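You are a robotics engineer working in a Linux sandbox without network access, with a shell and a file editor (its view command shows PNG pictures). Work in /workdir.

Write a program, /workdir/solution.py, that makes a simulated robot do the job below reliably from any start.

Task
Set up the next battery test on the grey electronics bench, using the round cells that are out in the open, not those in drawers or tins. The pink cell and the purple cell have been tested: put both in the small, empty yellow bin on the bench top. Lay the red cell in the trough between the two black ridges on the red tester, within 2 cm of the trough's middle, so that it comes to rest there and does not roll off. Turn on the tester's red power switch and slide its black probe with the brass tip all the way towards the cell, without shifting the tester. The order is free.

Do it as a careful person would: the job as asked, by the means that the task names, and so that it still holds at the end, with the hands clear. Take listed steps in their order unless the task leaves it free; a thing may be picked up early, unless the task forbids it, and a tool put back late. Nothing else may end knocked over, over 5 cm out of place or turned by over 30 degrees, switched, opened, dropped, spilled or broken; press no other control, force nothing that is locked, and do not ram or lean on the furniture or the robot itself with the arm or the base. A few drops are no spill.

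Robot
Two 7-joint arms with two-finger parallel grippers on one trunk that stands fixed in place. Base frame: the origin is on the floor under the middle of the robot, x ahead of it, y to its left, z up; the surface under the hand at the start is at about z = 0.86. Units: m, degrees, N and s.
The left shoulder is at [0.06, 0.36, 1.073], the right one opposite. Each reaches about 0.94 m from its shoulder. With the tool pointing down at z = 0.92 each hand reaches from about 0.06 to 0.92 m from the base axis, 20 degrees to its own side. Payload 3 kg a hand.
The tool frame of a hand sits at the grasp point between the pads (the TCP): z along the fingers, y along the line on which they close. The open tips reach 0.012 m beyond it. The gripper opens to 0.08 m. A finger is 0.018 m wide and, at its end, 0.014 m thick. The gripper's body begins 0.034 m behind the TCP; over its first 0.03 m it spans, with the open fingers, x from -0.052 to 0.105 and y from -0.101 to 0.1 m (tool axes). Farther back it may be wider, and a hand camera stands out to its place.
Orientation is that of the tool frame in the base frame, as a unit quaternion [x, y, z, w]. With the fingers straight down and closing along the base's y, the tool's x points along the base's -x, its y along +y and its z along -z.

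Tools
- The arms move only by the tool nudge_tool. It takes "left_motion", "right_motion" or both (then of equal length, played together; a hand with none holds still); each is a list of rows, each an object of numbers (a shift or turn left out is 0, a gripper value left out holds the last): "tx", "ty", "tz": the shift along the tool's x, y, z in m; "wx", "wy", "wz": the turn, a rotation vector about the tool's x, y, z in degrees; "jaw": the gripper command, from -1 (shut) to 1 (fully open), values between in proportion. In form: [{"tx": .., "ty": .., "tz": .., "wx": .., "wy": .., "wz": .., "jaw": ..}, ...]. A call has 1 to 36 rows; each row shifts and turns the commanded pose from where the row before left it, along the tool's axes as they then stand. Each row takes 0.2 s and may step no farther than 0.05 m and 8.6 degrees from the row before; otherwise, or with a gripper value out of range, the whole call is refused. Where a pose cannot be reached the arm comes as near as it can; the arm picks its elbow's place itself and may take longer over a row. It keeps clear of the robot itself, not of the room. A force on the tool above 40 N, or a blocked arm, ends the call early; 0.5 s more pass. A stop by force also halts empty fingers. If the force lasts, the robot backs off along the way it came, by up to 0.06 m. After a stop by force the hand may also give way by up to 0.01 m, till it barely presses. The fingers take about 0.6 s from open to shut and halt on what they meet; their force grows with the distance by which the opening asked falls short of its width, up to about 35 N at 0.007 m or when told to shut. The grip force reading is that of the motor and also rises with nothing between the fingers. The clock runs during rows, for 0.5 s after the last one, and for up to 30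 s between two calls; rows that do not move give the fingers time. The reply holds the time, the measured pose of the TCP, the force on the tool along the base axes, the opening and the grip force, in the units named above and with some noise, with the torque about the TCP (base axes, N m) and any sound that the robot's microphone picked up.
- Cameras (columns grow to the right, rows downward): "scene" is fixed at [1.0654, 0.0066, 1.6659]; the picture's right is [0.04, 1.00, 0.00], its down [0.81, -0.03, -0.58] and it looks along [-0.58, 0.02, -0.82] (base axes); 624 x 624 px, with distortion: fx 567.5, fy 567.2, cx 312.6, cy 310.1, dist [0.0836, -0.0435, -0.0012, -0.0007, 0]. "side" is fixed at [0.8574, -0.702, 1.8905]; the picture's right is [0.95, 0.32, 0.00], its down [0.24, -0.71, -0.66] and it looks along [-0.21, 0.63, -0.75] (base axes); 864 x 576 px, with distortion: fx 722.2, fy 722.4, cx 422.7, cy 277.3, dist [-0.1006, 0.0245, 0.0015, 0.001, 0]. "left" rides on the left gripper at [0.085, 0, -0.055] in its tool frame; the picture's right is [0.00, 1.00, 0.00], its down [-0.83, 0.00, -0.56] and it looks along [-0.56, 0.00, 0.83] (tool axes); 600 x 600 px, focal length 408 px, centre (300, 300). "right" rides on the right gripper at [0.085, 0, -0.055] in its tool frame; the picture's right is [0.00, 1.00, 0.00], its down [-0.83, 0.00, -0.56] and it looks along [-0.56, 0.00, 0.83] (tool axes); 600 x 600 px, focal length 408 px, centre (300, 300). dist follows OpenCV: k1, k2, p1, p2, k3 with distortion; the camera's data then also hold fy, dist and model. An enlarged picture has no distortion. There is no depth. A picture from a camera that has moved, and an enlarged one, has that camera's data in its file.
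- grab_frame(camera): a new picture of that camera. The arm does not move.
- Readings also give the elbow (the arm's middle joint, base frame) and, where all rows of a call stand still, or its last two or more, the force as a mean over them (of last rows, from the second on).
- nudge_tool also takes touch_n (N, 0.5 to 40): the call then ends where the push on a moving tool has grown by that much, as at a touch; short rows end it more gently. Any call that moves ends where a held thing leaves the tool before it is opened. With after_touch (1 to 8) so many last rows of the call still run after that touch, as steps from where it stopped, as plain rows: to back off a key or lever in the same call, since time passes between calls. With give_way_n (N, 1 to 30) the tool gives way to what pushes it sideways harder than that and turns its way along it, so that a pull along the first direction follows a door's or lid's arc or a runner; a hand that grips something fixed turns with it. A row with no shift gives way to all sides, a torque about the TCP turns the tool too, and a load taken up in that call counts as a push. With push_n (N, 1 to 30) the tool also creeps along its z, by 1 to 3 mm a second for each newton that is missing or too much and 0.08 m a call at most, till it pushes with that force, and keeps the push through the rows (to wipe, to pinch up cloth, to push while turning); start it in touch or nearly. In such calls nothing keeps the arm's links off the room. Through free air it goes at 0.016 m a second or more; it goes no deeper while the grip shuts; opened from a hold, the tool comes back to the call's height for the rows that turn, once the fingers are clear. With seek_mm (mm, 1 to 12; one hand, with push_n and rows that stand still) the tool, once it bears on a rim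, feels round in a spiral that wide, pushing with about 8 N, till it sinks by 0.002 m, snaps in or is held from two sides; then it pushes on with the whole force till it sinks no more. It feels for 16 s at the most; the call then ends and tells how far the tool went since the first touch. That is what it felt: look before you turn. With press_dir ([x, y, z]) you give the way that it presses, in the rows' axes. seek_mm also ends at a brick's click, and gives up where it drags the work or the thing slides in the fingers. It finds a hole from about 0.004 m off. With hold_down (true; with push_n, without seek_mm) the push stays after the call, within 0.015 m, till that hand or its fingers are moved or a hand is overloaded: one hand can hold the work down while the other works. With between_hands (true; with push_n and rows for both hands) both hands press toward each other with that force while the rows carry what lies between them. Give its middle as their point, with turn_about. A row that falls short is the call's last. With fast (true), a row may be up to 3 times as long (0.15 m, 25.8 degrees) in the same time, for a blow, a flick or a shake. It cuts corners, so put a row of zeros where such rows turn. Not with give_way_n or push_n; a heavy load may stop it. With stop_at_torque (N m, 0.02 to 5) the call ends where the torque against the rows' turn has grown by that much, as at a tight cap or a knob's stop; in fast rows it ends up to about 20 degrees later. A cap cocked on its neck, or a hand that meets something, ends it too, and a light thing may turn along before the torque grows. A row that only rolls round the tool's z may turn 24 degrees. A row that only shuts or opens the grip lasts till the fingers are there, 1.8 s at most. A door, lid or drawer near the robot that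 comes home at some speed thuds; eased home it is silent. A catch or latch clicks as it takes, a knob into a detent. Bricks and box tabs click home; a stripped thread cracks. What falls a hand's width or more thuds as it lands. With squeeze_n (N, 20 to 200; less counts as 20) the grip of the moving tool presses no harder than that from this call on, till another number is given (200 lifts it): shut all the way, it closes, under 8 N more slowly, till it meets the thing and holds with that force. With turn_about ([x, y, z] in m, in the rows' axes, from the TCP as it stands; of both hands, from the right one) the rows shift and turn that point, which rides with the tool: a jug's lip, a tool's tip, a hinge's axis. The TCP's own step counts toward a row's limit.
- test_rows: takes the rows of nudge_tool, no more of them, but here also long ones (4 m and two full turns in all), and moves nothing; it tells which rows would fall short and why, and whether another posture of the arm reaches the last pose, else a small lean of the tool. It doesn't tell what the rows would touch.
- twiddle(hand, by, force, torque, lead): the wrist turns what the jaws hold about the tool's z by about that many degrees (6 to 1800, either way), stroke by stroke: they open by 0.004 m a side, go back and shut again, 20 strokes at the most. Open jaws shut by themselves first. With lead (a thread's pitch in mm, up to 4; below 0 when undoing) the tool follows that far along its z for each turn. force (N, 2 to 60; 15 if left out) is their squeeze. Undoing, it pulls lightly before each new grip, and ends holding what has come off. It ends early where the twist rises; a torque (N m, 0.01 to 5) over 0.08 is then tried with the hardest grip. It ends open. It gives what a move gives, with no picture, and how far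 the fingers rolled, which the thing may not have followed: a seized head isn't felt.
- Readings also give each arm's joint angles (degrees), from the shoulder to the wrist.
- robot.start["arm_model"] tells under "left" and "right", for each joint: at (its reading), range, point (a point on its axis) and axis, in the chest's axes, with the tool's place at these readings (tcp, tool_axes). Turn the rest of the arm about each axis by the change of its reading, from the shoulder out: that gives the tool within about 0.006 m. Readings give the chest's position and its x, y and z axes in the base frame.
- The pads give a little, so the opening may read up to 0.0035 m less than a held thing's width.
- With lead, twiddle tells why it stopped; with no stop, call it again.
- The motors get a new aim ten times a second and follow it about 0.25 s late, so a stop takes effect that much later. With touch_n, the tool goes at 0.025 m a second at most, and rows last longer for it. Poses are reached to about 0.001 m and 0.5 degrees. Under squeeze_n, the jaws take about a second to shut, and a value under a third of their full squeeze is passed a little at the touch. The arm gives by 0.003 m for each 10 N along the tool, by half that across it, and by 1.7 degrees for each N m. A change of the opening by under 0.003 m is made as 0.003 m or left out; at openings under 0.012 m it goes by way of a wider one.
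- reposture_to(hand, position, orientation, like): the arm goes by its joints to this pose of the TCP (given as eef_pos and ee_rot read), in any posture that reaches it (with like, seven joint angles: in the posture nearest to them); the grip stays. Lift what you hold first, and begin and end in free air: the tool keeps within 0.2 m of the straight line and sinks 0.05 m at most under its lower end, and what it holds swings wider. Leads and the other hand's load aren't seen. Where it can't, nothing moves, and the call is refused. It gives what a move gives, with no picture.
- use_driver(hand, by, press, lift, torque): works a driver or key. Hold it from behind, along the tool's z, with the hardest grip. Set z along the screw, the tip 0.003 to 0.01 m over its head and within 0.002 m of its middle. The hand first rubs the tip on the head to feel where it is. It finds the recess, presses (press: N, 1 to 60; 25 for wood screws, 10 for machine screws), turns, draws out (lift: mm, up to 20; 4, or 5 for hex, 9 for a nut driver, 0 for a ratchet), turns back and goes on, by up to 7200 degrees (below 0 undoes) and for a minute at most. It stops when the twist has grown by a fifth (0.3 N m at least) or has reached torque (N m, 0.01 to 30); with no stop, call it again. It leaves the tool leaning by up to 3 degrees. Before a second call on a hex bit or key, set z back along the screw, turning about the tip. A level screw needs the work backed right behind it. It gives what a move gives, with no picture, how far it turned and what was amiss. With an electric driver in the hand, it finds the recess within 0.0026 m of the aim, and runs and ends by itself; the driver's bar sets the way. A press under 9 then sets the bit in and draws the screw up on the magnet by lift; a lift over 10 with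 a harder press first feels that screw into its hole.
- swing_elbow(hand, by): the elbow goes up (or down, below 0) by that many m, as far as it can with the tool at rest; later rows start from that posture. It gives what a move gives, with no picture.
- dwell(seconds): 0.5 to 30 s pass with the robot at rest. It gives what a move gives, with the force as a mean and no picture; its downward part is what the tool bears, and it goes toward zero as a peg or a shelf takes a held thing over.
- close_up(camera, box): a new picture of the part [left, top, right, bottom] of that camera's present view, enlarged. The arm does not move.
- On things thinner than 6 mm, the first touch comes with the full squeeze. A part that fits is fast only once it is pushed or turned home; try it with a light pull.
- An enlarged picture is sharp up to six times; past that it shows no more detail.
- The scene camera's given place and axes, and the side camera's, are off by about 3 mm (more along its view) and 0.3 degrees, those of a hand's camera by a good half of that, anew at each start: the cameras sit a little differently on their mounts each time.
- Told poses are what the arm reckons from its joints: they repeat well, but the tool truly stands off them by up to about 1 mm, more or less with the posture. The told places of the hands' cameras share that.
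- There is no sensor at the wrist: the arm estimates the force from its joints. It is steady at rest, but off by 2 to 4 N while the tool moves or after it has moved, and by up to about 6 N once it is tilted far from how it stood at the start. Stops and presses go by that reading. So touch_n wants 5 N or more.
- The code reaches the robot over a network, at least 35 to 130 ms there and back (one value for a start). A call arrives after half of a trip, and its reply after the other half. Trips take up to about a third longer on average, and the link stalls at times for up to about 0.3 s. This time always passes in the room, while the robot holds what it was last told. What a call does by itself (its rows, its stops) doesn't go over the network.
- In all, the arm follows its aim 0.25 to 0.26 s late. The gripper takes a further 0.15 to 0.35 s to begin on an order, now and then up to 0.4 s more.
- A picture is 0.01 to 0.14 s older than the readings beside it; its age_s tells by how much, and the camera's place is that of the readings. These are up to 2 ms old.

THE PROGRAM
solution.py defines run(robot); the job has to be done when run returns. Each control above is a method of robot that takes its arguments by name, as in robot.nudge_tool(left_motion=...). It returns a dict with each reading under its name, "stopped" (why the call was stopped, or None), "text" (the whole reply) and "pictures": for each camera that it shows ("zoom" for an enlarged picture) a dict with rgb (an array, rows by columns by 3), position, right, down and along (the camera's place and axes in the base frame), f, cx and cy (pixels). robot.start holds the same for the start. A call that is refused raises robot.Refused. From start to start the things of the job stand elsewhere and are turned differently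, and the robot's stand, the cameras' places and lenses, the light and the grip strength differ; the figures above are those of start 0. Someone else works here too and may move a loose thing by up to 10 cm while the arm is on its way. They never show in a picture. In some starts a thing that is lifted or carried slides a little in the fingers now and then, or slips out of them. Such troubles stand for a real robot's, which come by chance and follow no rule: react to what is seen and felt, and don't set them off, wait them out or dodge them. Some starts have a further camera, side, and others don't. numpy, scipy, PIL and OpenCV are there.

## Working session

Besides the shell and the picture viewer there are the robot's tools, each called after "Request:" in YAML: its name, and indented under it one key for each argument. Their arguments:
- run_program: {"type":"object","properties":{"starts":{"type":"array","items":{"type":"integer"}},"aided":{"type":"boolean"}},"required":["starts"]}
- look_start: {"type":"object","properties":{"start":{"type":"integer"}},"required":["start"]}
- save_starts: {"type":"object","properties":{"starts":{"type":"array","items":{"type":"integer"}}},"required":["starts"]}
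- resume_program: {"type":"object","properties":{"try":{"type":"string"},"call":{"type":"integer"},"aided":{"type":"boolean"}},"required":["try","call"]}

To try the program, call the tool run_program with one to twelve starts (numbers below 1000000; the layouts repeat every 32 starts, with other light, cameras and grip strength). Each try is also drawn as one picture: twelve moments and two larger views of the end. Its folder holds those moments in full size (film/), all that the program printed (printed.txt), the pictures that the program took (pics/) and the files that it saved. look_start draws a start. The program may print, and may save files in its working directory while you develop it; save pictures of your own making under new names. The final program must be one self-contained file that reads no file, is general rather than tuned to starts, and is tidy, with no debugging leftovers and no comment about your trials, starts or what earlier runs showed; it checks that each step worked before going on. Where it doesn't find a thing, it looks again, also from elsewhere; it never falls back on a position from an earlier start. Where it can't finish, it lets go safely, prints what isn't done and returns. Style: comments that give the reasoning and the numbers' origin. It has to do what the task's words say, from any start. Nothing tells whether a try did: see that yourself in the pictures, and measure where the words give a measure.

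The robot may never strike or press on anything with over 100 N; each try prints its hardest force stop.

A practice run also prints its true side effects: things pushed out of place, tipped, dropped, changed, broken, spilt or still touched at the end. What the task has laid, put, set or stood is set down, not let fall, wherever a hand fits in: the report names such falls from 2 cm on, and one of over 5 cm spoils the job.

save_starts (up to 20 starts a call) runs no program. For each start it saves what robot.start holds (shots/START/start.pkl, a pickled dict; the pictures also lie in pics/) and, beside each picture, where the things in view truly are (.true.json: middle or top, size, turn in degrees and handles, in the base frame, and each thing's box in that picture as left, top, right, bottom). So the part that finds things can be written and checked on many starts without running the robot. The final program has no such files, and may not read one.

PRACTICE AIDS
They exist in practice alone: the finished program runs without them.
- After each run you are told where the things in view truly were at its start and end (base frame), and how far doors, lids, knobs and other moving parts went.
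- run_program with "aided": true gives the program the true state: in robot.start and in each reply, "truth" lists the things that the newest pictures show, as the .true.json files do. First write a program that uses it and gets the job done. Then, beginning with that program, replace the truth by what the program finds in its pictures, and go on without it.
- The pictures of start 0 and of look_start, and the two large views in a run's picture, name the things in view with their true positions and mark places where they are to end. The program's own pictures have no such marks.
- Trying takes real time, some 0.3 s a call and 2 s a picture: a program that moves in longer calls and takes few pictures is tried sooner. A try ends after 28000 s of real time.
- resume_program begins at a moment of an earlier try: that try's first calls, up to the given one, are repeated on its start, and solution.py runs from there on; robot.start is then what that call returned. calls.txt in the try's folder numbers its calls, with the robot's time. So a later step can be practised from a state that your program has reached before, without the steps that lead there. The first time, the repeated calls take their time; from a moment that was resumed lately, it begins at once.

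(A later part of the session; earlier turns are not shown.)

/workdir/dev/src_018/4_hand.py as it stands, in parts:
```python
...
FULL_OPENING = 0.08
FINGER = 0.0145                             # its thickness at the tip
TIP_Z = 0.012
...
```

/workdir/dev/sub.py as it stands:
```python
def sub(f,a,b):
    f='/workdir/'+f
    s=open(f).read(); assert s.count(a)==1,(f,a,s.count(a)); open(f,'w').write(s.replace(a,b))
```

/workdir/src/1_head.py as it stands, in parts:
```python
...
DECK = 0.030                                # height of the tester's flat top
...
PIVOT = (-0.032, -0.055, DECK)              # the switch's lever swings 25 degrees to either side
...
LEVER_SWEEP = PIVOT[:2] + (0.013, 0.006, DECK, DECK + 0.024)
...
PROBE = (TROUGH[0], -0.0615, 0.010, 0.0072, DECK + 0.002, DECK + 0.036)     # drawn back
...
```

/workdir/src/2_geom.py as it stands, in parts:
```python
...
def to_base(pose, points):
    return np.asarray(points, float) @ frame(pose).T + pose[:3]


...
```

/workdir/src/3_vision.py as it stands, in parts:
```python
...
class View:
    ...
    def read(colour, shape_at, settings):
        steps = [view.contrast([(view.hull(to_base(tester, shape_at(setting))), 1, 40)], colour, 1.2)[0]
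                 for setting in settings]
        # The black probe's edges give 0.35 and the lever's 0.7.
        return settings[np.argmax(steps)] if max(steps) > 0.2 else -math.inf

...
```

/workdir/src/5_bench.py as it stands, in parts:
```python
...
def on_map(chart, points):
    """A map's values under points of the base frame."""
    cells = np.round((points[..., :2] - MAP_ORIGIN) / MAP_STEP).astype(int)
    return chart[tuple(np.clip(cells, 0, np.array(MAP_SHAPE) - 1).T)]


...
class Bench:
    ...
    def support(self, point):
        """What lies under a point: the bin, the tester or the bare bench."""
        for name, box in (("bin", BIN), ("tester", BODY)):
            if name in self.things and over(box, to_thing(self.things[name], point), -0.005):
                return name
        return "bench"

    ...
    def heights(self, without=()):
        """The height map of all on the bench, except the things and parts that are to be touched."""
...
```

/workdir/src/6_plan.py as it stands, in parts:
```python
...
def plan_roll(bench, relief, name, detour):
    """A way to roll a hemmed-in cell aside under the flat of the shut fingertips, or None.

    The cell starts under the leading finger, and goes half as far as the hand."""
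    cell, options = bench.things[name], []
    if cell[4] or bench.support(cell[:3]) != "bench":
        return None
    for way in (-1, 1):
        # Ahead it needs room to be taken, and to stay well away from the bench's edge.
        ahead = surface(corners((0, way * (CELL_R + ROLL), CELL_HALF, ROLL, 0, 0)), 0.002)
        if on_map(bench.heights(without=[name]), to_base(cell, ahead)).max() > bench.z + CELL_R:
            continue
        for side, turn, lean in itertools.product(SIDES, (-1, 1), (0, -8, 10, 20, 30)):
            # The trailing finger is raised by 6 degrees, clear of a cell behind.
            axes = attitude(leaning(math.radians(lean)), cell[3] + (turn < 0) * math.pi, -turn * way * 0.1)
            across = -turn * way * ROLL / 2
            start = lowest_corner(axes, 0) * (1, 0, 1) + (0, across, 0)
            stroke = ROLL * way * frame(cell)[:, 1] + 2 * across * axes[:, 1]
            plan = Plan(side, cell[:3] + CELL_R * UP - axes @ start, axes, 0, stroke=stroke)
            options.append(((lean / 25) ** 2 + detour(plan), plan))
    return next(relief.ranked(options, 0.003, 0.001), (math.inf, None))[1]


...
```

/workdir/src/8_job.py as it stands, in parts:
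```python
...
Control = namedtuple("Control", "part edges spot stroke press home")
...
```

```bash
cd /workdir && cat src/7_rig.py src/8_job.py
```

```text
# ------------------------------------------------------------- moving and looking
class Rig:
    """The robot, moved to poses of the base frame."""

    def __init__(self, robot):
        self.robot, self.readings = robot, robot.start
        # Rows count from the pose last commanded, not from the one reached.
        self.aims = {side: self.pose(side) for side in SIDES}
        self.mounts = {side: CAMERA for side in SIDES}      # each hand camera's place, tool frame

    def pose(self, side):
        return (np.array(self.readings[side + "_eef_pos"], float),
                Rotation.from_quat(self.readings[side + "_ee_rot"]).as_matrix())

    def opening(self, side):
        return self.readings[side + "_opening"]

    def nudge(self, side, rows, **options):
        """Play rows; returns whether they ran to their end."""
        self.readings = self.robot.nudge_tool(**{side + "_motion": rows}, **options)
        if self.readings["stopped"]:
            self.aims[side] = self.pose(side)
        return not self.readings["stopped"]

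    def set_jaw(self, side, opening):
        return self.nudge(side, [{"jaw": 2 * opening / FULL_OPENING - 1}])

    def line(self, side, position, axes, step=0.035):
        """Poses on the straight way to a pose, turning the way that the last joint allows."""
        start, start_axes = self.aims[side]
        normal = np.cross(start_axes[:, 2], axes[:, 2])
        swing = normal / np.sinc(math.acos(min(start_axes[:, 2] @ axes[:, 2], 1)) / math.pi)
        rest = (Rotation.from_rotvec(swing).as_matrix() @ start_axes).T @ axes
        twist = math.atan2(rest[1, 0], rest[0, 0])
        by_joint = SIDES[side] * math.radians(self.readings[side + "_joint angles"][6]
                                              - posture(side, position, axes)[1])
        twist += 2 * math.pi * round((by_joint - twist) / (2 * math.pi))
        count = 1 + int(max(np.linalg.norm(position - start) / step,
                            math.hypot(np.linalg.norm(swing), twist) / math.radians(8)))
        return [(start + share * (position - start),
                 Rotation.from_rotvec(share * swing).as_matrix() @ start_axes @ turn_z(share * twist))
                for share in np.arange(1, count + 1) / count]

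    def follow(self, side, path, opening=None, **options):
        """Move through poses and come to rest; returns whether nothing stopped the hand."""
        path = path + path[-1:]
        for first in range(0, len(path), 36):
            poses, rows = [self.aims[side]] + path[first:first + 36], []
            for (start, start_axes), (end, end_axes) in zip(poses, poses[1:]):
                turn = np.degrees(Rotation.from_matrix(start_axes.T @ end_axes).as_rotvec())
                steps = np.append((end - start) @ start_axes, turn).tolist()
                rows.append(dict(zip(("tx", "ty", "tz", "wx", "wy", "wz"), steps)))
            if opening is not None:
                rows[0]["jaw"] = 2 * opening / FULL_OPENING - 1
            self.aims[side] = poses[-1]
            if not self.nudge(side, rows, **options):
                return False
        return True

    def shift(self, side, by, step=0.035, **options):
        position, axes = self.aims[side]
        return self.follow(side, self.line(side, position + by, axes, step), **options)

    def on_aim(self, side):
        """Whether the free hand is where it was sent; if not, its aim is taken from where it is."""
        (position, axes), (aim, aim_axes) = self.pose(side), self.aims[side]
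        # Twice what the arm is said to miss a pose by.
        if np.linalg.norm(position - aim) < 0.002 and angle_between(axes, aim_axes) < math.radians(1):
            return True
        self.aims[side] = position, axes
        return False

    def rise(self, side, floor):
        """Go straight up till all of the hand is above the level floor."""
        position, axes = self.aims[side]
        lacking = floor + hang(axes) - position[2]
        return lacking < 0.003 or self.shift(side, lacking * UP, 0.02)

    def travel(self, plan, floor, opening=None):
        """Go to a pose in free air, with all of the hand above the level floor on the way.

        At a limit of its reach the arm stays short, which matters only when it is to come down."""
        def way():
            return [(position + max(floor + hang(axes) - position[2], 0) * UP, axes)
                    for position, axes in self.line(plan.side, plan.position, plan.axes)]

        for _ in range(2):
            if not (self.rise(plan.side, floor) and self.follow(plan.side, way(), opening)):
                raise Trouble(f"the {plan.side} hand was stopped on its way: {self.readings['stopped']}")
            if self.on_aim(plan.side):
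                break

    def calibrate(self, side, picture):
        """Find how a hand's camera sits on its mount from where it sees the open pads."""
        position, axes = self.pose(side)
        view = View(picture, position + axes @ CAMERA)
        pads = [(PAD + (0, (self.opening(side) - FULL_OPENING) / 2, 0)) * (1, y, 1) for y in (-1, 1)]
        found = fit([view], "dark",
                    lambda view, error: [(view.project(position + (pad - error) @ axes.T), 1, 80) for pad in pads],
                    np.zeros(3), [0.0012] * 3, (10, 5, 2.5, 1.2))
        # The pads' edges give 0.4 against the grey bench; a mount is off by some 2 mm.
        if found.quality > 0.25 and np.linalg.norm(found.values) < 0.008:
            self.mounts[side] = CAMERA + found.values

    def view(self, camera, picture=None):
        """All that a camera sees, in a new picture unless one is given."""
        picture = picture or self.robot.grab_frame(camera=camera)["pictures"][camera]
        if camera not in SIDES:
            return View(picture)
        # The camera is rigid with the fingers; its told place wanders by a millimetre against them.
        position, axes = self.pose(camera)
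        return View(picture, position + axes @ self.mounts[camera])

    def past_fingers(self, side, view):
        """A view, blind where a hand's fingers are."""
        position, axes = self.pose(side)
        for part in fingers(self.opening(side), self.opening(side)):
            view = view.behind(position + part @ axes.T)
        return view

    def look(self, camera, picture=None):
        """What a camera sees of the bench."""
        view = self.view(camera, picture)
        return self.past_fingers(camera, view) if camera in SIDES else view


# ---------------------------------------------------------------------- the job
SURVEY_HEIGHT = 0.40                        # of the camera: it shows 0.6 m of bench at 1 mm a pixel
CLOSE_HEIGHT = 0.24                         # the tester then fills half the picture
TOUCH_N = 8                                 # twice the force reading's error in motion
HOLD_N = 30                                 # the most that push_n gives; the switch takes up to 12 N
MOST_TRIES = 5

# A control is pushed with an edge (tool frame) of the shut fingertips. That comes
# down on a spot 4 mm short of the part, and its stroke leads to the part's end stop.
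# The arm gives 1 mm for each 2 to 3 N, so a further press of 10 to 15 N takes the
# part home. The lever then leans away and is pressed down as much as ahead, which
# also holds the tester. Beyond "home" a control counts as done: the lever ends at
# 25 degrees, and the probe meets the cell after 19 mm.
Control = namedtuple("Control", "part edges spot stroke press home")
CONTROLS = {
    "switch": Control(LEVER_SWEEP, [(0, 0, (0, -FINGER, TIP_Z)), (2, 0.08, (0, -0.04 - FINGER, TIP_Z)), (2, 0.026, (0, 0.013, TIP_Z))], (PIVOT[0] - 0.019, PIVOT[1], DECK + 0.015),
                      (0.024, 0, 0.003), (0.004, 0, -0.009), math.radians(21)),
    "probe": Control(PROBE, [(0, 0, (-0.009, 0, 0.009))], (PROBE[0], PROBE[1] - PROBE[3] - 0.0055, DECK + 0.024),
                     (0, 0.023, 0), (0, 0.003, 0), 0.0175),
}


class Job:
    def __init__(self, robot):
        self.rig, self.bench = Rig(robot), Bench()
        self.side = "left"                  # the hand at work
        self.held, self.grip = None, None   # the cell in that hand
        self.parked = set()
        self.blocked = []                   # plans that the hand couldn't carry out
        self.doubted = []                   # places where a close look missed a thing
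        self.unset = list(CONTROLS)         # the controls that haven't been seen home
        self.tries = Counter()

    # ---- getting about
    def detour(self, plan):
        """A cost for changing hands or turning one far, which keeps a plan once it is
        begun, and for doing again what was blocked before."""
        cost = 4 * sum(alike(plan, other) for other in self.blocked)
        if plan.side != self.side:
            return math.inf if self.held else cost + 1
        position, axes = self.rig.aims[plan.side]
        angle = angle_between(axes, plan.axes)
        return cost + 0.15 * angle + min(3 * angle, 0.3) + min(30 * math.dist(position[:2], plan.position[:2]), 0.2)

    def park(self, side):
        if side not in self.parked:
            plan = Plan(side, PARKING * (1, SIDES[side], 1), attitude(leaning(0), math.pi), None)
            self.rig.travel(plan, self.bench.z + HOVER)
            self.parked.add(side)

    def travel(self, plan, alone=True):
        if alone:
            self.park("left" if plan.side == "right" else "right")
        self.side = plan.side
        self.parked.discard(plan.side)
        self.rig.travel(plan, self.bench.z + HOVER, None if self.held else plan.opening)

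    def approach(self, target, plan_of, without=()):
        """Hover over a plan's pose, and plan anew from what is seen there till the plan stands."""
        last = None
        for _ in range(5):
            relief = Relief(self.bench, without)
            plan = plan_of(relief)
            if plan is None:
                raise NoRoom("the hand doesn't fit in")
            above = hover(plan, self.bench.z)
            self.travel(above)
            if last and alike(above, last):
                return plan
            view = self.look()
            seen = self.bench.update(view, set(THINGS) - {self.held})
            if target in THINGS and target not in seen:
                self.confirm(view, target)
            last = above
        raise Trouble(f"the {title(target)} doesn't stay where it is")

    def lower(self, plan):
        """Come down from the hover, slowly enough to stop at a touch."""
        if math.dist(self.rig.pose(plan.side)[0][:2], plan.position[:2]) < 0.01:
            self.rig.follow(plan.side, self.rig.line(plan.side, plan.position, plan.axes, 0.005), touch_n=TOUCH_N)
        # A touch on the last millimetres is that of the bench, or of a cell with its bed.
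        if math.dist(self.rig.pose(plan.side)[0], plan.position) > 0.004:
            self.blocked.append(plan)
            raise Trouble(f"the hand didn't get down: {self.rig.readings['stopped'] or 'out of reach'}")

    # ---- looking
    def get_bearings(self):
        """Calibrate the hands' cameras, take the first pictures' word for where to look,
        and check the bench's height."""
        pictures = self.rig.robot.start["pictures"]
        for side in SIDES:
            self.rig.calibrate(side, pictures[side])
        self.bench.things = self.glance(THINGS, pictures)
        view = self.look_down(self.bench.things.get("tester", MIDDLE), CLOSE_HEIGHT)
        if view is not None:
            self.bench.check_height(view)

    def glance(self, names, pictures):
        """Rough poses of things in the pictures of any cameras."""
        rough, seen = Bench(self.bench.z, self.bench.things), set()
        for camera, picture in pictures.items():
            if set(names) - seen:
                seen |= rough.update(self.rig.look(camera, picture), set(names) - seen, share=0.6)
        return {name: pose for name, pose in rough.things.items() if name in seen}

    def look(self):
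        """What the working hand's camera sees of the bench; a held cell's grip is measured anew."""
        view, (position, axes) = self.rig.view(self.side), self.rig.pose(self.side)
        if self.held:
            self.check_hold()
            self.grip = measure_grip(view, position, axes, self.grip)
            view = view.behind(position + cell_points(self.grip) @ axes.T)
        return self.rig.past_fingers(self.side, view)

    def look_down(self, spot, height):
        plan = plan_view(np.array([spot[0], spot[1], self.bench.z]), height, self.held, self.detour)
        if plan is None:
            return None
        self.travel(plan)
        return self.look()

    def lookouts(self, missing):
        """Spots to look down on, one after the other, while the set of missing things dwindles."""
        things = self.bench.things
        places = [things[name][:2] for name in missing if name in things] or [MIDDLE]
        middle = (np.min(places, 0) + np.max(places, 0)) / 2
        yield middle
        yield from (things[name] for name in THINGS if name in missing and name in things)
        if "bin" in things:
            yield things["bin"]     # from aside, its walls hide a part of its floor
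        fixed = {camera: None for camera in self.rig.robot.start["pictures"] if camera not in SIDES}
        yield from self.glance(missing, fixed).values()
        for offset in ((0, 0.25), (0, -0.25), (0.18, 0.1), (0.18, -0.1), (-0.15, 0)):
            yield middle + offset

    def survey(self):
        """Find things afresh from above, each of them wholly in view, and forget those that aren't.

        A cell in the hand blocks half of the view: then only its goal is looked for."""
        missing, views = {GOALS[self.held]} if self.held else set(THINGS), []
        for spot in self.lookouts(missing):
            view = self.look_down(spot, SURVEY_HEIGHT)
            if view is not None:
                views.append(view)
                missing -= self.bench.update(view, missing)
            if not missing:
                break
        for name in missing:
            self.bench.things.pop(name, None)
        if not self.held:
            self.bench.chart_clutter(views)

    def confirm(self, view, name):
        """Check that a thing is still in its place. Where a survey has found it
        again after such a doubt, it is the view that is poor."""
        place = self.bench.things[name][:2]
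        if not (self.bench.confirms(view, name) or any(math.dist(place, other) < 0.004 for other in self.doubted)):
            self.doubted.append(place)
            raise Trouble(f"the {title(name)} isn't where it was")

    def require(self, *names):
        for name in names:
            if name not in self.bench.things:
                raise Trouble(f"the {title(name)} wasn't found")

    # ---- moving a cell
    def holding(self):
        # The pads give by about 1 mm, and by 3.5 at the most.
        return abs(self.rig.opening(self.side) - self.grip.width + 0.001) < 0.005

    def check_hold(self):
        if not self.holding():
            raise Trouble("the cell has slipped out of the hand")

    def pick(self, name):
        self.require(name)
        plan = self.approach(name, lambda relief: plan_pick(self.bench, relief, name, self.detour), without=[name])
        self.lower(plan)
        self.rig.set_jaw(plan.side, 0)
        self.grip = plan.grip
        if not self.holding():
            self.rig.set_jaw(plan.side, plan.opening)
            self.blocked.append(plan)
            raise Trouble("the fingers didn't shut on the cell")
        self.held = name
        del self.bench.things[name]

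    def roll(self, name):
        plan = self.approach(name, lambda relief: plan_roll(self.bench, relief, name, self.detour), without=CELLS)
        self.lower(plan)
        # The arm's give turns 2 mm into some 7 N on the cell.
        self.rig.shift(plan.side, -0.002 * UP)
        self.rig.shift(plan.side, plan.stroke, 0.003)

    def place(self, goal):
        plan = self.approach(goal, lambda relief: plan_place(self.bench, relief, goal, self.side, self.grip,
                                                             self.detour)[1])
        self.lower(plan)
        self.check_hold()
        self.let_go()

    def let_go(self):
        self.rig.set_jaw(self.side, self.grip.width + LETTING_GO)
        self.held = None
        # Along the fingers first, as a tilted one may still be under the cell's flank.
        self.rig.shift(self.side, -0.012 * self.rig.aims[self.side][1][:, 2])

    def move_cell(self, name):
        self.require(GOALS[name])
        if not self.held:
            try:
                self.pick(name)
            except NoRoom:
                self.roll(name)
                return
        # From a grip that doesn't suit its goal, the cell is laid in the open to be taken anew.
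        suits = plan_place(self.bench, Relief(self.bench), GOALS[name], self.side, self.grip)[1]
        self.place(GOALS[name] if suits else "bench")

    # ---- the tester's controls
    def inspect_tester(self):
        """See from close above where the tester stands and which controls aren't home."""
        view = self.look_down(self.bench.things["tester"], CLOSE_HEIGHT)
        if view is None or "tester" not in self.bench.update(view, THINGS):
            raise Trouble("the tester isn't where it was")
        settings = read_controls(view, self.bench.things["tester"])
        self.unset = [name for name, control in CONTROLS.items() if settings[name] < control.home]

    def push(self, name, plan):
        self.travel(hover(plan, self.bench.z), alone=False)
        self.lower(plan)
        turn = turn_z(self.bench.things["tester"][3])
        # A control that fell short before is stiff: further tries press half as hard again.
        stroke, press = turn @ CONTROLS[name].stroke, turn @ CONTROLS[name].press * (1.5 if self.tries[name] else 1)
        self.tries[name] += 1
        if self.rig.shift("right", stroke, 0.002):
            self.rig.shift("right", press, 0.002)
        self.rig.shift("right", -press - 0.004 * unit(stroke))

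    def work_controls(self):
        self.require("tester")
        self.inspect_tester()
        if not self.bench.in_place("red"):
            raise Trouble("the probe would bar the trough to the red cell")
        if not self.unset:
            return
        pushes = {name: plan_push(self.bench, control) for name, control in CONTROLS.items()}
        plan = plan_hold(self.bench, pushes.values())
        # The right hand watches from over the switch while the left one takes hold.
        self.travel(hover(pushes["switch"], self.bench.z))
        self.travel(hover(plan, self.bench.z), alone=False)
        self.confirm(self.rig.look("right"), "tester")
        self.lower(plan._replace(position=plan.position + 0.002 * UP))
        try:
            # Pressing straight down, the outstretched arm also shoves ahead with a third of that
            # force, the same way as the switch is pushed. Aimed a little back, it pulls by some 4 N.
            press = unit((-0.25, -0.1, -1)) @ plan.axes
            self.rig.nudge("left", [{"tx": 0.0}] * 8, push_n=HOLD_N, hold_down=True, press_dir=press.tolist())
            if self.rig.readings["left_ft_force"][2] < HOLD_N / 2:
                raise Trouble("the left hand doesn't bear on the tester")
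            self.confirm(self.rig.past_fingers("left", self.rig.look("right")), "tester")
            for name in self.unset:
                self.push(name, pushes[name])
        finally:
            self.rig.rise("right", self.bench.z + HOVER)
            # To press, the left hand was sent some 25 mm into the tester.
            self.rig.shift("left", 0.06 * UP, 0.015)
            self.rig.on_aim("left")
        self.inspect_tester()

    # ---- all of it
    def undone(self):
        return [name for name in CELLS if not self.bench.in_place(name)] + ["controls"] * bool(self.unset)

    def next_step(self):
        """A held cell comes first and the controls after the red cell; a step that failed waits for the others."""
        steps = [self.held] if self.held else self.undone()
        ready = [step for step in steps if step != "controls" or "red" not in steps]
        return min((step for step in ready if self.tries[step] < MOST_TRIES),
                   key=lambda step: self.tries[step], default=None)

    def attempt(self, action, *args):
        """Do something; returns whether that went without trouble."""
        try:
            action(*args)
            return True
        except (Trouble, self.rig.robot.Refused) as trouble:
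            print(f"{' '.join((action.__name__.replace('_', ' '),) + args)}: {trouble}")
            for side in SIDES:
                self.rig.on_aim(side)
            if self.held and not self.holding():
                self.held = None
            return False

    def work(self):
        """Each step is checked by the survey after it, which also shows what has been moved meanwhile."""
        self.attempt(self.get_bearings)
        while any(self.attempt(self.survey) for _ in range(3)):
            step = self.next_step()
            if step is None:
                return
            self.tries[step] += 1
            if step == "controls":
                self.attempt(self.work_controls)
            else:
                self.attempt(self.move_cell, step)

    def set_down(self):
        """The last resort for a held cell: straight down till it touches."""
        self.rig.shift(self.side, (self.bench.z - self.rig.pose(self.side)[0][2]) * UP, 0.005, touch_n=TOUCH_N)
        self.let_go()

    def finish(self):
        if self.held and not self.attempt(self.place, "bench") and self.held:
            self.attempt(self.set_down)
        for side in SIDES:
            self.attempt(self.park, side)
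        undone = [title(name) for name in CELLS if not self.bench.in_place(name)] + self.unset
        print("Not done: " + ", ".join(undone) if undone else "The test is set up.")


def run(robot):
    job = Job(robot)
    job.work()
    job.finish()
```

```bash
cd /workdir && cat dev/debug_tail.py dev/brief.sh dev/resume_tail.py dev/fault_tail.py; ls runs
```

```text
# ======================================================================= debug
import pickle as _pickle, time as _time
np.set_printoptions(precision=4, suppress=True, linewidth=200)
_LOG = []
_STATE = {"truth": [], "n": 0, "t0": _time.time()}


class _Spy:
    def __init__(self, robot):
        self._r, self.start, self.Refused = robot, robot.start, robot.Refused
        self.last = robot.start
        _STATE["truth"] = robot.start.get("truth", [])

    def nudge_tool(self, **k):
        _STATE["n"] += 1
        r = self.last = self._r.nudge_tool(**k)
        side = "left" if "left_motion" in k else "right"
        aim = _STATE["rig"].aims[side]
        e = (np.array(r[side + "_eef_pos"]) - aim[0]) * 1000
        a = math.degrees(angle_between(aim[1], Rotation.from_quat(r[side + "_ee_rot"]).as_matrix()))
        o = {x: y for x, y in k.items() if "motion" not in x and x != "press_dir"}
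        print(f"  #{_STATE['n']} t{r['time_s']:.0f} {side[0]} {len(k[side + '_motion'])}r {o or ''} at {aim[0]} e {e.round(1)} {a:.1f}d F{r[side + '_ft_force']} op {r[side + '_opening']} j7 {r[side + '_joint angles'][6]}", r["stopped"] or "")
        return r

    def grab_frame(self, **k):
        _STATE["n"] += 1
        r = self._r.grab_frame(**k)
        if "truth" in r:
            _STATE["truth"] = r["truth"]
        import inspect
        why = "/".join(f.function for f in inspect.stack()[2:6] if not f.function.startswith("_") and f.function != "<module>")
        print(f"  #{_STATE['n']} picture {k['camera']} {why} real {_time.time() - _STATE['t0']:.0f}s")
        job = _STATE["job"]
        pic = dict(r["pictures"][k["camera"]])
        pic["rgb"] = cv2.imencode(".png", np.asarray(pic["rgb"], np.uint8))[1]
        _LOG.append(dict(n=_STATE["n"], why=why, camera=k["camera"], picture=pic, truth=r.get("truth"),
                         readings={x: y for x, y in self.last.items() if x.startswith(("left", "right"))},
                         mounts=dict(job.rig.mounts), things=dict(job.bench.things),
                         held=job.held and (job.held, tuple(job.grip))))
        return r


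def _true(name, pose):
    key = {"bin": "bin", "tester": "cell tester"}.get(name, "lithium cell")
    ts = [t for t in _STATE["truth"] if t["name"] in (key, "parts bin" if name == "bin" else key)]
    if not ts:
        return ""
    t = min(ts, key=lambda t: np.linalg.norm(np.array(t.get("centre", t.get("top")))[:2] - pose[:2]))
    c = np.array(t.get("centre", t.get("top")))
    yaw = (math.degrees(pose[3]) - t.get("yaw", 0) + (90 if name == "tester" else 0) + 90) % 180 - 90
    return f"err {((pose[:3] - c) * 1000)[:3 if name in CELLS else 2].round(1)} {yaw:.1f}d"


_update = Bench.update
def _update_spy(self, view, names, *a, **k):
    seen = _update(self, view, names, *a, **k)
    for name in THINGS:
        if name in seen:
            f = self.refine(view, name, self.things[name])
            print(f"     {name} {self.things[name][:3]} {math.degrees(self.things[name][3]):.0f} q{f.quality:.2f} s{f.seen:.2f} {_true(name, self.things[name])}")
    return seen
Bench.update = _update_spy


def _show(plan):
    z = plan.axes[:, 2]
    g = plan.grip and f"grip {plan.grip.centre * 1000} lean {math.degrees(math.asin(plan.grip.axis[2])):.0f} w {plan.grip.width}"
    return f"{plan.side} {plan.position} z {z.round(2)} x {plan.axes[:, 0].round(2)} op {plan.opening:.3f} {g} posture {np.round(posture(*plan[:3]), 3)}"


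_lower = Job.lower
def _lower_spy(self, plan):
    print("  LOWER", _show(plan))
    return _lower(self, plan)
Job.lower = _lower_spy

_measure = measure_grip
def measure_grip(view, p, R, grip):
    g = _measure(view, p, R, grip)
    c = p + R @ g.centre
    ts = [t for t in _STATE["truth"] if t["name"] == "lithium cell"]
    true = ts and ((min((np.array(t["centre"]) for t in ts), key=lambda q: np.linalg.norm(q - c)) - p) @ R * 1000).round(1)
    lean = lambda g: math.degrees(math.asin(g.axis[2]))
    print(f"     in hand {(g.centre * 1000).round(1)} lean {lean(g):.1f} true {true} was {(grip.centre * 1000).round(1)} {lean(grip):.1f}", "KEPT" * (g is grip))
    return g

_confirms = Bench.confirms
def _confirms_spy(self, view, name):
    f = self.refine(view, name, self.things[name])
    print(f"     confirm {name} q{f.quality:.2f} s{f.seen:.2f} d {((f.values - self.things[name])[:2] * 1000).round(1)} {_true(name, self.things[name])}")
    return _confirms(self, view, name)
Bench.confirms = _confirms_spy

_read = read_controls
def read_controls(view, tester):
    r = _read(view, tester)
    print(f"     CONTROLS {math.degrees(r['switch']):.0f} deg {r['probe'] * 1000:.2f} mm")
    return r

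_init = Job.__init__
def _init_spy(self, robot):
    _init(self, robot)
    _STATE["job"], _STATE["rig"] = self, self.rig
Job.__init__ = _init_spy

_trouble = Trouble.__init__
def _trouble_spy(self, *a):
    print("  RAISE", *a)
    _trouble(self, *a)
Trouble.__init__ = _trouble_spy

_run = run
def run(robot):
    try:
        _run(_Spy(robot))
    finally:
        _pickle.dump(_LOG, open("log.pkl", "wb"))
        print(" " * 2600, "calls", _STATE["n"], "real", round(_time.time() - _STATE["t0"]))
#!/bin/sh
for r in "$@"; do for d in /workdir/runs/$r*; do echo "== ${d##*/}"; grep -E "FAULT|^[a-zA-Z]|CONTROLS|KEPT" $d/printed.txt | cut -c1-110; done; done


_run1 = run
def run(robot):
    class R:
        Refused, nudge_tool, grab_frame = robot.Refused, staticmethod(robot.nudge_tool), staticmethod(robot.grab_frame)
    start = dict(robot.nudge_tool(left_motion=[{"jaw": 1}], right_motion=[{"jaw": 1}]))
    start["pictures"] = {c: robot.grab_frame(camera=c)["pictures"][c] for c in ("scene", "left", "right")}
    R.start = start
    _run1(R)


# ======================================================================= faults
_rng = np.random.default_rng(int(_time.time()))
_DONE = set()
_MODE = "@MODE@"


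def _offset(job, name, tag):
    if ("off", tag) in _DONE or "off" not in _MODE:
        return
    _DONE.add(("off", tag))
    a, d = _rng.uniform(0, 2 * math.pi), _rng.uniform(0.02, 0.09)
    job.bench.things[name] = job.bench.things[name] + (d * math.cos(a), d * math.sin(a), 0, _rng.uniform(-0.2, 0.2))
    print(f"  FAULT {name} believed {d * 1000:.0f} mm off ({tag})")


_pick0, _place0, _work0 = Job.pick, Job.place, Job.work_controls
def _pick(self, name):
    if name in self.bench.things:
        _offset(self, name, name)
    return _pick0(self, name)
def _place(self, goal):
    if goal != "bench":
        _offset(self, goal, goal + self.held)
    return _place0(self, goal)
def work_controls(self):
    _offset(self, "tester", "controls")
    return _work0(self)
Job.pick, Job.place, Job.work_controls = _pick, _place, work_controls

_nudge0 = _Spy.nudge_tool
def _nudge(self, **k):
    job = _STATE["job"]
    key = "left_motion" if "left_motion" in k else "right_motion"
    rows = k[key]
    if "drop" in _MODE and job.held and ("drop", job.held) not in _DONE and "touch_n" not in k:
        first = ("rise", job.held) not in _DONE
        _DONE.add(("rise", job.held))
        if (first and _rng.random() < 0.35) or (not first and len(rows) > 4):
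            _DONE.add(("drop", job.held))
            i = 0 if first else int(_rng.integers(0, len(rows) - 4))
            rows = [dict(r) for r in rows[:i + 4]]
            rows[i]["jaw"] = -0.2
            print(f"  FAULT {job.held} let fall at row {i} of {len(k[key])}", "rising" * first)
            _nudge0(self, **{**k, key: rows})
            r = dict(_nudge0(self, **{key: [{"jaw": -1}]}))
            r["stopped"] = "the thing has left the tool"
            return r
    return _nudge0(self, **k)
_Spy.nudge_tool = _nudge
002_start0
003_start0
004_start0
004_start2
005_start0
005_start18
006_start0
007_start0
007_start1
007_start12
007_start17
008_start12
008_start18
008_start3
008_start5
009_start10
009_start11
009_start2
009_start4
009_start6
009_start7
009_start8
009_start9
010_start1000
010_start13
010_start14
010_start15
010_start16
010_start19
010_start41
010_start9
011_start1
011_start13
011_start18
011_start9
012_start106
012_start139
012_start270
012_start35
012_start38
012_start5007
012_start70
012_start77777
013_start17
013_start2
013_start7
014_start17
014_start7
015_start0
015_start12
015_start3
015_start5
016_start3
017_start43
017_start44
017_start47
017_start50
018_start20
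018_start21
018_start22
018_start23
018_start24
018_start25
018_start26
018_start27
018_start28
018_start29
018_start30
018_start31
020_start26
021_start26
```

```bash
cd /workdir && python3 - <<'E'
exec(open('dev/sub.py').read())
sub('src/8_job.py','''# A control is pushed with an edge (tool frame) of the shut fingertips. That comes
# down on a spot 4 mm short of the part, and its stroke leads to the part's end stop.
''','''# A control is pushed with an edge of a fingertip, given as (cost, opening, place in the tool
# frame); wide open, the hand stands 4 cm farther back from what is beyond the switch. The edge
# comes down on a spot 4 mm short of the part, and its stroke leads to the part's end stop.
''')
sub('src/8_job.py','''    "switch": Control(LEVER_SWEEP, [(0, 0, (0, -FINGER, TIP_Z)), (2, 0.08, (0, -0.04 - FINGER, TIP_Z)), (2, 0.026, (0, 0.013, TIP_Z))], (PIVOT[0] - 0.019, PIVOT[1], DECK + 0.015),
                      (0.024, 0, 0.003), (0.004, 0, -0.009), math.radians(21)),
    "probe": Control(PROBE, [(0, 0, (-0.009, 0, 0.009))], (PROBE[0], PROBE[1] - PROBE[3] - 0.0055, DECK + 0.024),
                     (0, 0.023, 0), (0, 0.003, 0), 0.0175),
''','''    "switch": Control(LEVER_SWEEP,
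                      [(0, 0, (0, -FINGER, TIP_Z)), (2, FULL_OPENING, (0, -FULL_OPENING / 2 - FINGER, TIP_Z))],
                      (PIVOT[0] - 0.019, PIVOT[1], DECK + 0.015),
                      (0.024, 0, 0.003), (0.004, 0, -0.009), math.radians(21)),
    "probe": Control(PROBE, [(0, 0, (-0.009, 0, 0.009))],
                     (PROBE[0], PROBE[1] - PROBE[3] - 0.0055, DECK + 0.024),
                     (0, 0.023, 0), (0, 0.003, 0), 0.0175),
''')
sub('src/6_plan.py','''    cell, options = bench.things[name], []
    if cell[4] or bench.support(cell[:3]) != "bench":
        return None
''','''    cell, heights, options = bench.things[name], bench.heights(without=[name]), []
    if cell[4] or bench.support(cell[:3]) != "bench":
        return None
''')
sub('src/6_plan.py','''on_map(bench.heights(without=[name]), to_base(cell, ahead))''','''on_map(heights, to_base(cell, ahead))''')
E
./build.sh debug && awk 'length>120{print FILENAME": "FNR}' src/*.py; python3 dev/t_ctl.py 23 26 28 | cut -c1-220
```

```text
1536 solution.py
23 [0.81 0.02] gaps [40, 50, 28, 43] 0.5s 
   sw low [-51 -61  43] op 0.08 z [-0.2   0.34 -0.92] r 0.647 lifts [0 0 0] 
   pr low [ 13 -87  43] op 0 z [ 0.26  0.34 -0.9 ] r 0.671 lifts [0 0 0] 
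   ho low [-8 25 32] op 0.04 z [ 0.3  -0.47 -0.83] r 0.661 lifts [3 0 0]
26 [ 0.91 -0.13] gaps [17, 22, 45, 42] 0.3s 
   sw low [-79 -61  39] op 0 z [ 0.13  0.34 -0.93] r 0.676 lifts [0 0 0] 
   pr low [ 15 -88  42] op 0 z [ 0.46  0.24 -0.86] r 0.706 lifts [0 0 0] 
   ho low [-46  45  32] op 0.08 z [ 0.64  0.05 -0.76] r 0.707 lifts [0 0 0]
28 [ 0.81 -0.03] gaps [26, 44, 29, 43] 0.3s 
   sw low [-66 -61  43] op 0 z [-0.    0.34 -0.94] r 0.626 lifts [0 0 0] 
   pr low [ 12 -87  43] op 0 z [ 0.2   0.34 -0.92] r 0.669 lifts [0 0 0] 
   ho low [-8 25 31] op 0.03 z [ 0.41 -0.47 -0.78] r 0.655 lifts [0 0 0]
```

Request:
run_program:
  starts: [23,28]

```text
start 23: the program ran to its end; ended at 197 s after 93 calls; force stops 0; side effects: none; picture: runs/022_start23/film.png
truly, at the start (base frame, m): lithium cell middle [0.669, 0.135, 0.892], turned -91.0 degrees; bin top [0.663, 0.026, 0.864], turned 14.0 degrees; lithium cell middle [0.56, 0.2, 0.869], turned 180.0 degrees; lithium cell middle [0.56, 0.1, 0.869], turned -90.0 degrees; tester trough top [0.835, 0.023, 0.89], turned -90.0 degrees; cell tester power switch middle [0.773, -0.035, 0.903], turned to -0.0 degrees (shut 0.0, open 50.0); cell tester probe middle [0.835, -0.042, 0.908], slid to 0.0 (shut 0.0, open 0.02); breadboard middle [0.532, -0.185, 0.864], turned -83.0 degrees; screwdriver middle [0.632, -0.239, 0.871], turned -103.0 degrees; memory chip middle [0.514, -0.284, 0.864], turned -102.0 degrees; servo middle [0.602, -0.374, 0.874], turned -86.0 degrees; memory chip middle [0.513, -0.367, 0.864], turned -80.0 degrees; pack charger power switch middle [0.815, -0.295, 0.914], turned to -0.0 degrees (shut 0.0, open 50.0); pack charger start button middle [0.82, -0.228, 0.904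], slid to -0.0 (shut 0.0, open 0.003); control knob middle [0.611, -0.432, 0.868], turned -77.0 degrees; potentiometer middle [0.513, -0.429, 0.871], turned -78.0 degrees
truly, at the end (base frame, m): lithium cell middle [0.655, 0.052, 0.873], turned -166.0 degrees; bin top [0.664, 0.026, 0.864], turned 14.0 degrees; lithium cell middle [0.67, -0.002, 0.873], turned -166.0 degrees; lithium cell middle [0.838, 0.029, 0.899], turned -90.0 degrees; tester trough top [0.835, 0.023, 0.89], turned -90.0 degrees; cell tester power switch middle [0.783, -0.035, 0.903], turned to 50.0 degrees (shut 0.0, open 50.0); cell tester probe middle [0.835, -0.023, 0.908], slid to 0.019 (shut 0.0, open 0.02); capacitor middle [0.511, -0.49, 0.875], turned -80.0 degrees; lithium cell middle [0.52, 0.53, 0.869], turned 180.0 degrees; lithium cell middle [0.52, 0.45, 0.869], turned 180.0 degrees; block battery middle [0.52, -0.6, 0.868], turned 180.0 degrees; potentiometer middle [0.513, -0.429, 0.871], turned -78.0 degrees; memory chip middle [0.513, -0.367, 0.864], turned -80.0 degrees; control knob middle [0.611, -0.432, 0.868], turned -77.0 degrees; servo middle [0.602, -0.374, 0.874], turned -86.0 degrees; fan jack middle [0.61, 0.65, 0.87], turned -90.0 degrees
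truly, parts that move: cell tester power switch turns from 0 (shut) to 50 (open) degrees: -0 at the start, -0 to 50 on the way, 50 at the end; cell tester probe slides from 0 (shut) to 20 (open) mm: 0 at the start, 0 to 19.1 on the way, 19 at the end; pack charger power switch turns from 0 (shut) to 50 (open) degrees: -0 at the start, -0 to -0 on the way, -0 at the end; pack charger start button slides from 0 (shut) to 3 (open) mm: -0 at the start, -0 to -0 on the way, -0 at the end; bench power supply power switch turns from 0 (shut) to 50 (open) degrees: -0 at the start, -0 to -0 on the way, -0 at the end; pack charger current dial turns from 0 (shut) to 180 (open) degrees: 0 at the start, 0 to 0 on the way, 0 at the end
                                                                                                                                                                                                                                                                                                                                                                                                                                                                                                                                                                                                                                                                                                                                                                                                                                                                                                                                                                                                                                                                                                                                                                                                                                                                                                                                                                                                                                                                                                                                                                                                                                                                                                                                  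                                                                                                                                                                                                                                                                                                                                                                                                                                                                                                                                                                                                                                                                                                                                                                                                                                                calls 93 real 276

start 28: the program ran to its end; ended at 198 s after 93 calls; force stops 0; side effects: none; picture: runs/022_start28/film.png
truly, at the start (base frame, m): lithium cell middle [0.581, 0.05, 0.869], turned -71.0 degrees; bin top [0.548, -0.082, 0.864], turned -7.0 degrees; lithium cell middle [0.552, 0.117, 0.869], turned 170.0 degrees; lithium cell middle [0.556, 0.049, 0.869], turned -82.0 degrees; tester trough top [0.835, -0.027, 0.89], turned -90.0 degrees; cell tester power switch middle [0.773, -0.085, 0.903], turned to -0.0 degrees (shut 0.0, open 50.0); cell tester probe middle [0.835, -0.092, 0.908], slid to 0.0 (shut 0.0, open 0.02); breadboard middle [0.532, -0.235, 0.864], turned -83.0 degrees; memory chip middle [0.514, -0.334, 0.864], turned -102.0 degrees; panel jack middle [0.61, 0.3, 0.87], turned -90.0 degrees; parts bin middle [0.548, -0.082, 0.89], turned -7.0 degrees; screwdriver middle [0.632, -0.289, 0.871], turned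 -103.0 degrees; memory chip middle [0.513, -0.417, 0.864], turned -80.0 degrees; panel lead middle [0.694, 0.165, 0.863]; lithium cell middle [0.52, 0.4, 0.869], turned 180.0 degrees; servo middle [0.602, -0.424, 0.874], turned -86.0 degrees
truly, at the end (base frame, m): lithium cell middle [0.546, -0.107, 0.873], turned -5.0 degrees; bin top [0.548, -0.082, 0.864], turned -7.0 degrees; lithium cell middle [0.55, -0.054, 0.873], turned 173.0 degrees; lithium cell middle [0.834, -0.021, 0.899], turned -88.0 degrees; tester trough top [0.835, -0.027, 0.89], turned -90.0 degrees; cell tester power switch middle [0.783, -0.085, 0.903], turned to 50.0 degrees (shut 0.0, open 50.0); cell tester probe middle [0.835, -0.073, 0.908], slid to 0.0187 (shut 0.0, open 0.02); capacitor middle [0.511, -0.54, 0.875], turned -80.0 degrees; lithium cell middle [0.52, 0.48, 0.869], turned 180.0 degrees; potentiometer middle [0.513, -0.479, 0.871], turned -78.0 degrees; memory chip middle [0.513, -0.417, 0.864], turned -80.0 degrees; lithium cell middle [0.52, 0.4, 0.869], turned 180.0 degrees; block battery middle [0.52, -0.65, 0.868], turned 180.0 degrees; control knob middle [0.611, -0.482, 0.868], turned -77.0 degrees; servo middle [0.602, -0.424, 0.874], turned -86.0 degrees; memory chip middle [0.514, -0.334, 0.864], turned -102.0 degrees
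truly, parts that move: cell tester power switch turns from 0 (shut) to 50 (open) degrees: -0 at the start, -0 to 50 on the way, 50 at the end; cell tester probe slides from 0 (shut) to 20 (open) mm: 0 at the start, 0 to 18.8 on the way, 18.7 at the end; pack charger start button slides from 0 (shut) to 3 (open) mm: -0 at the start, -0 to -0 on the way, -0 at the end; pack charger power switch turns from 0 (shut) to 50 (open) degrees: -0 at the start, -0 to -0 on the way, -0 at the end; pack charger current dial turns from 0 (shut) to 180 (open) degrees: 0 at the start, 0 to 0 on the way, 0 at the end
                                                                                                                                                                                                                                                                                                                                                                                                                                                                                                                                                                                                                                                                                                                                                                                                                                                                                                                                                                                                                                                                                                                                                                                                                                                                                                                                                                                                                                                                                                                                                                                                                                                                                                                                                                                                                                                               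                                                                                                                                                                                                                                                                                                                                                                                                                                                                                                                                                                                                                                                                                                                   calls 93 real 284
```

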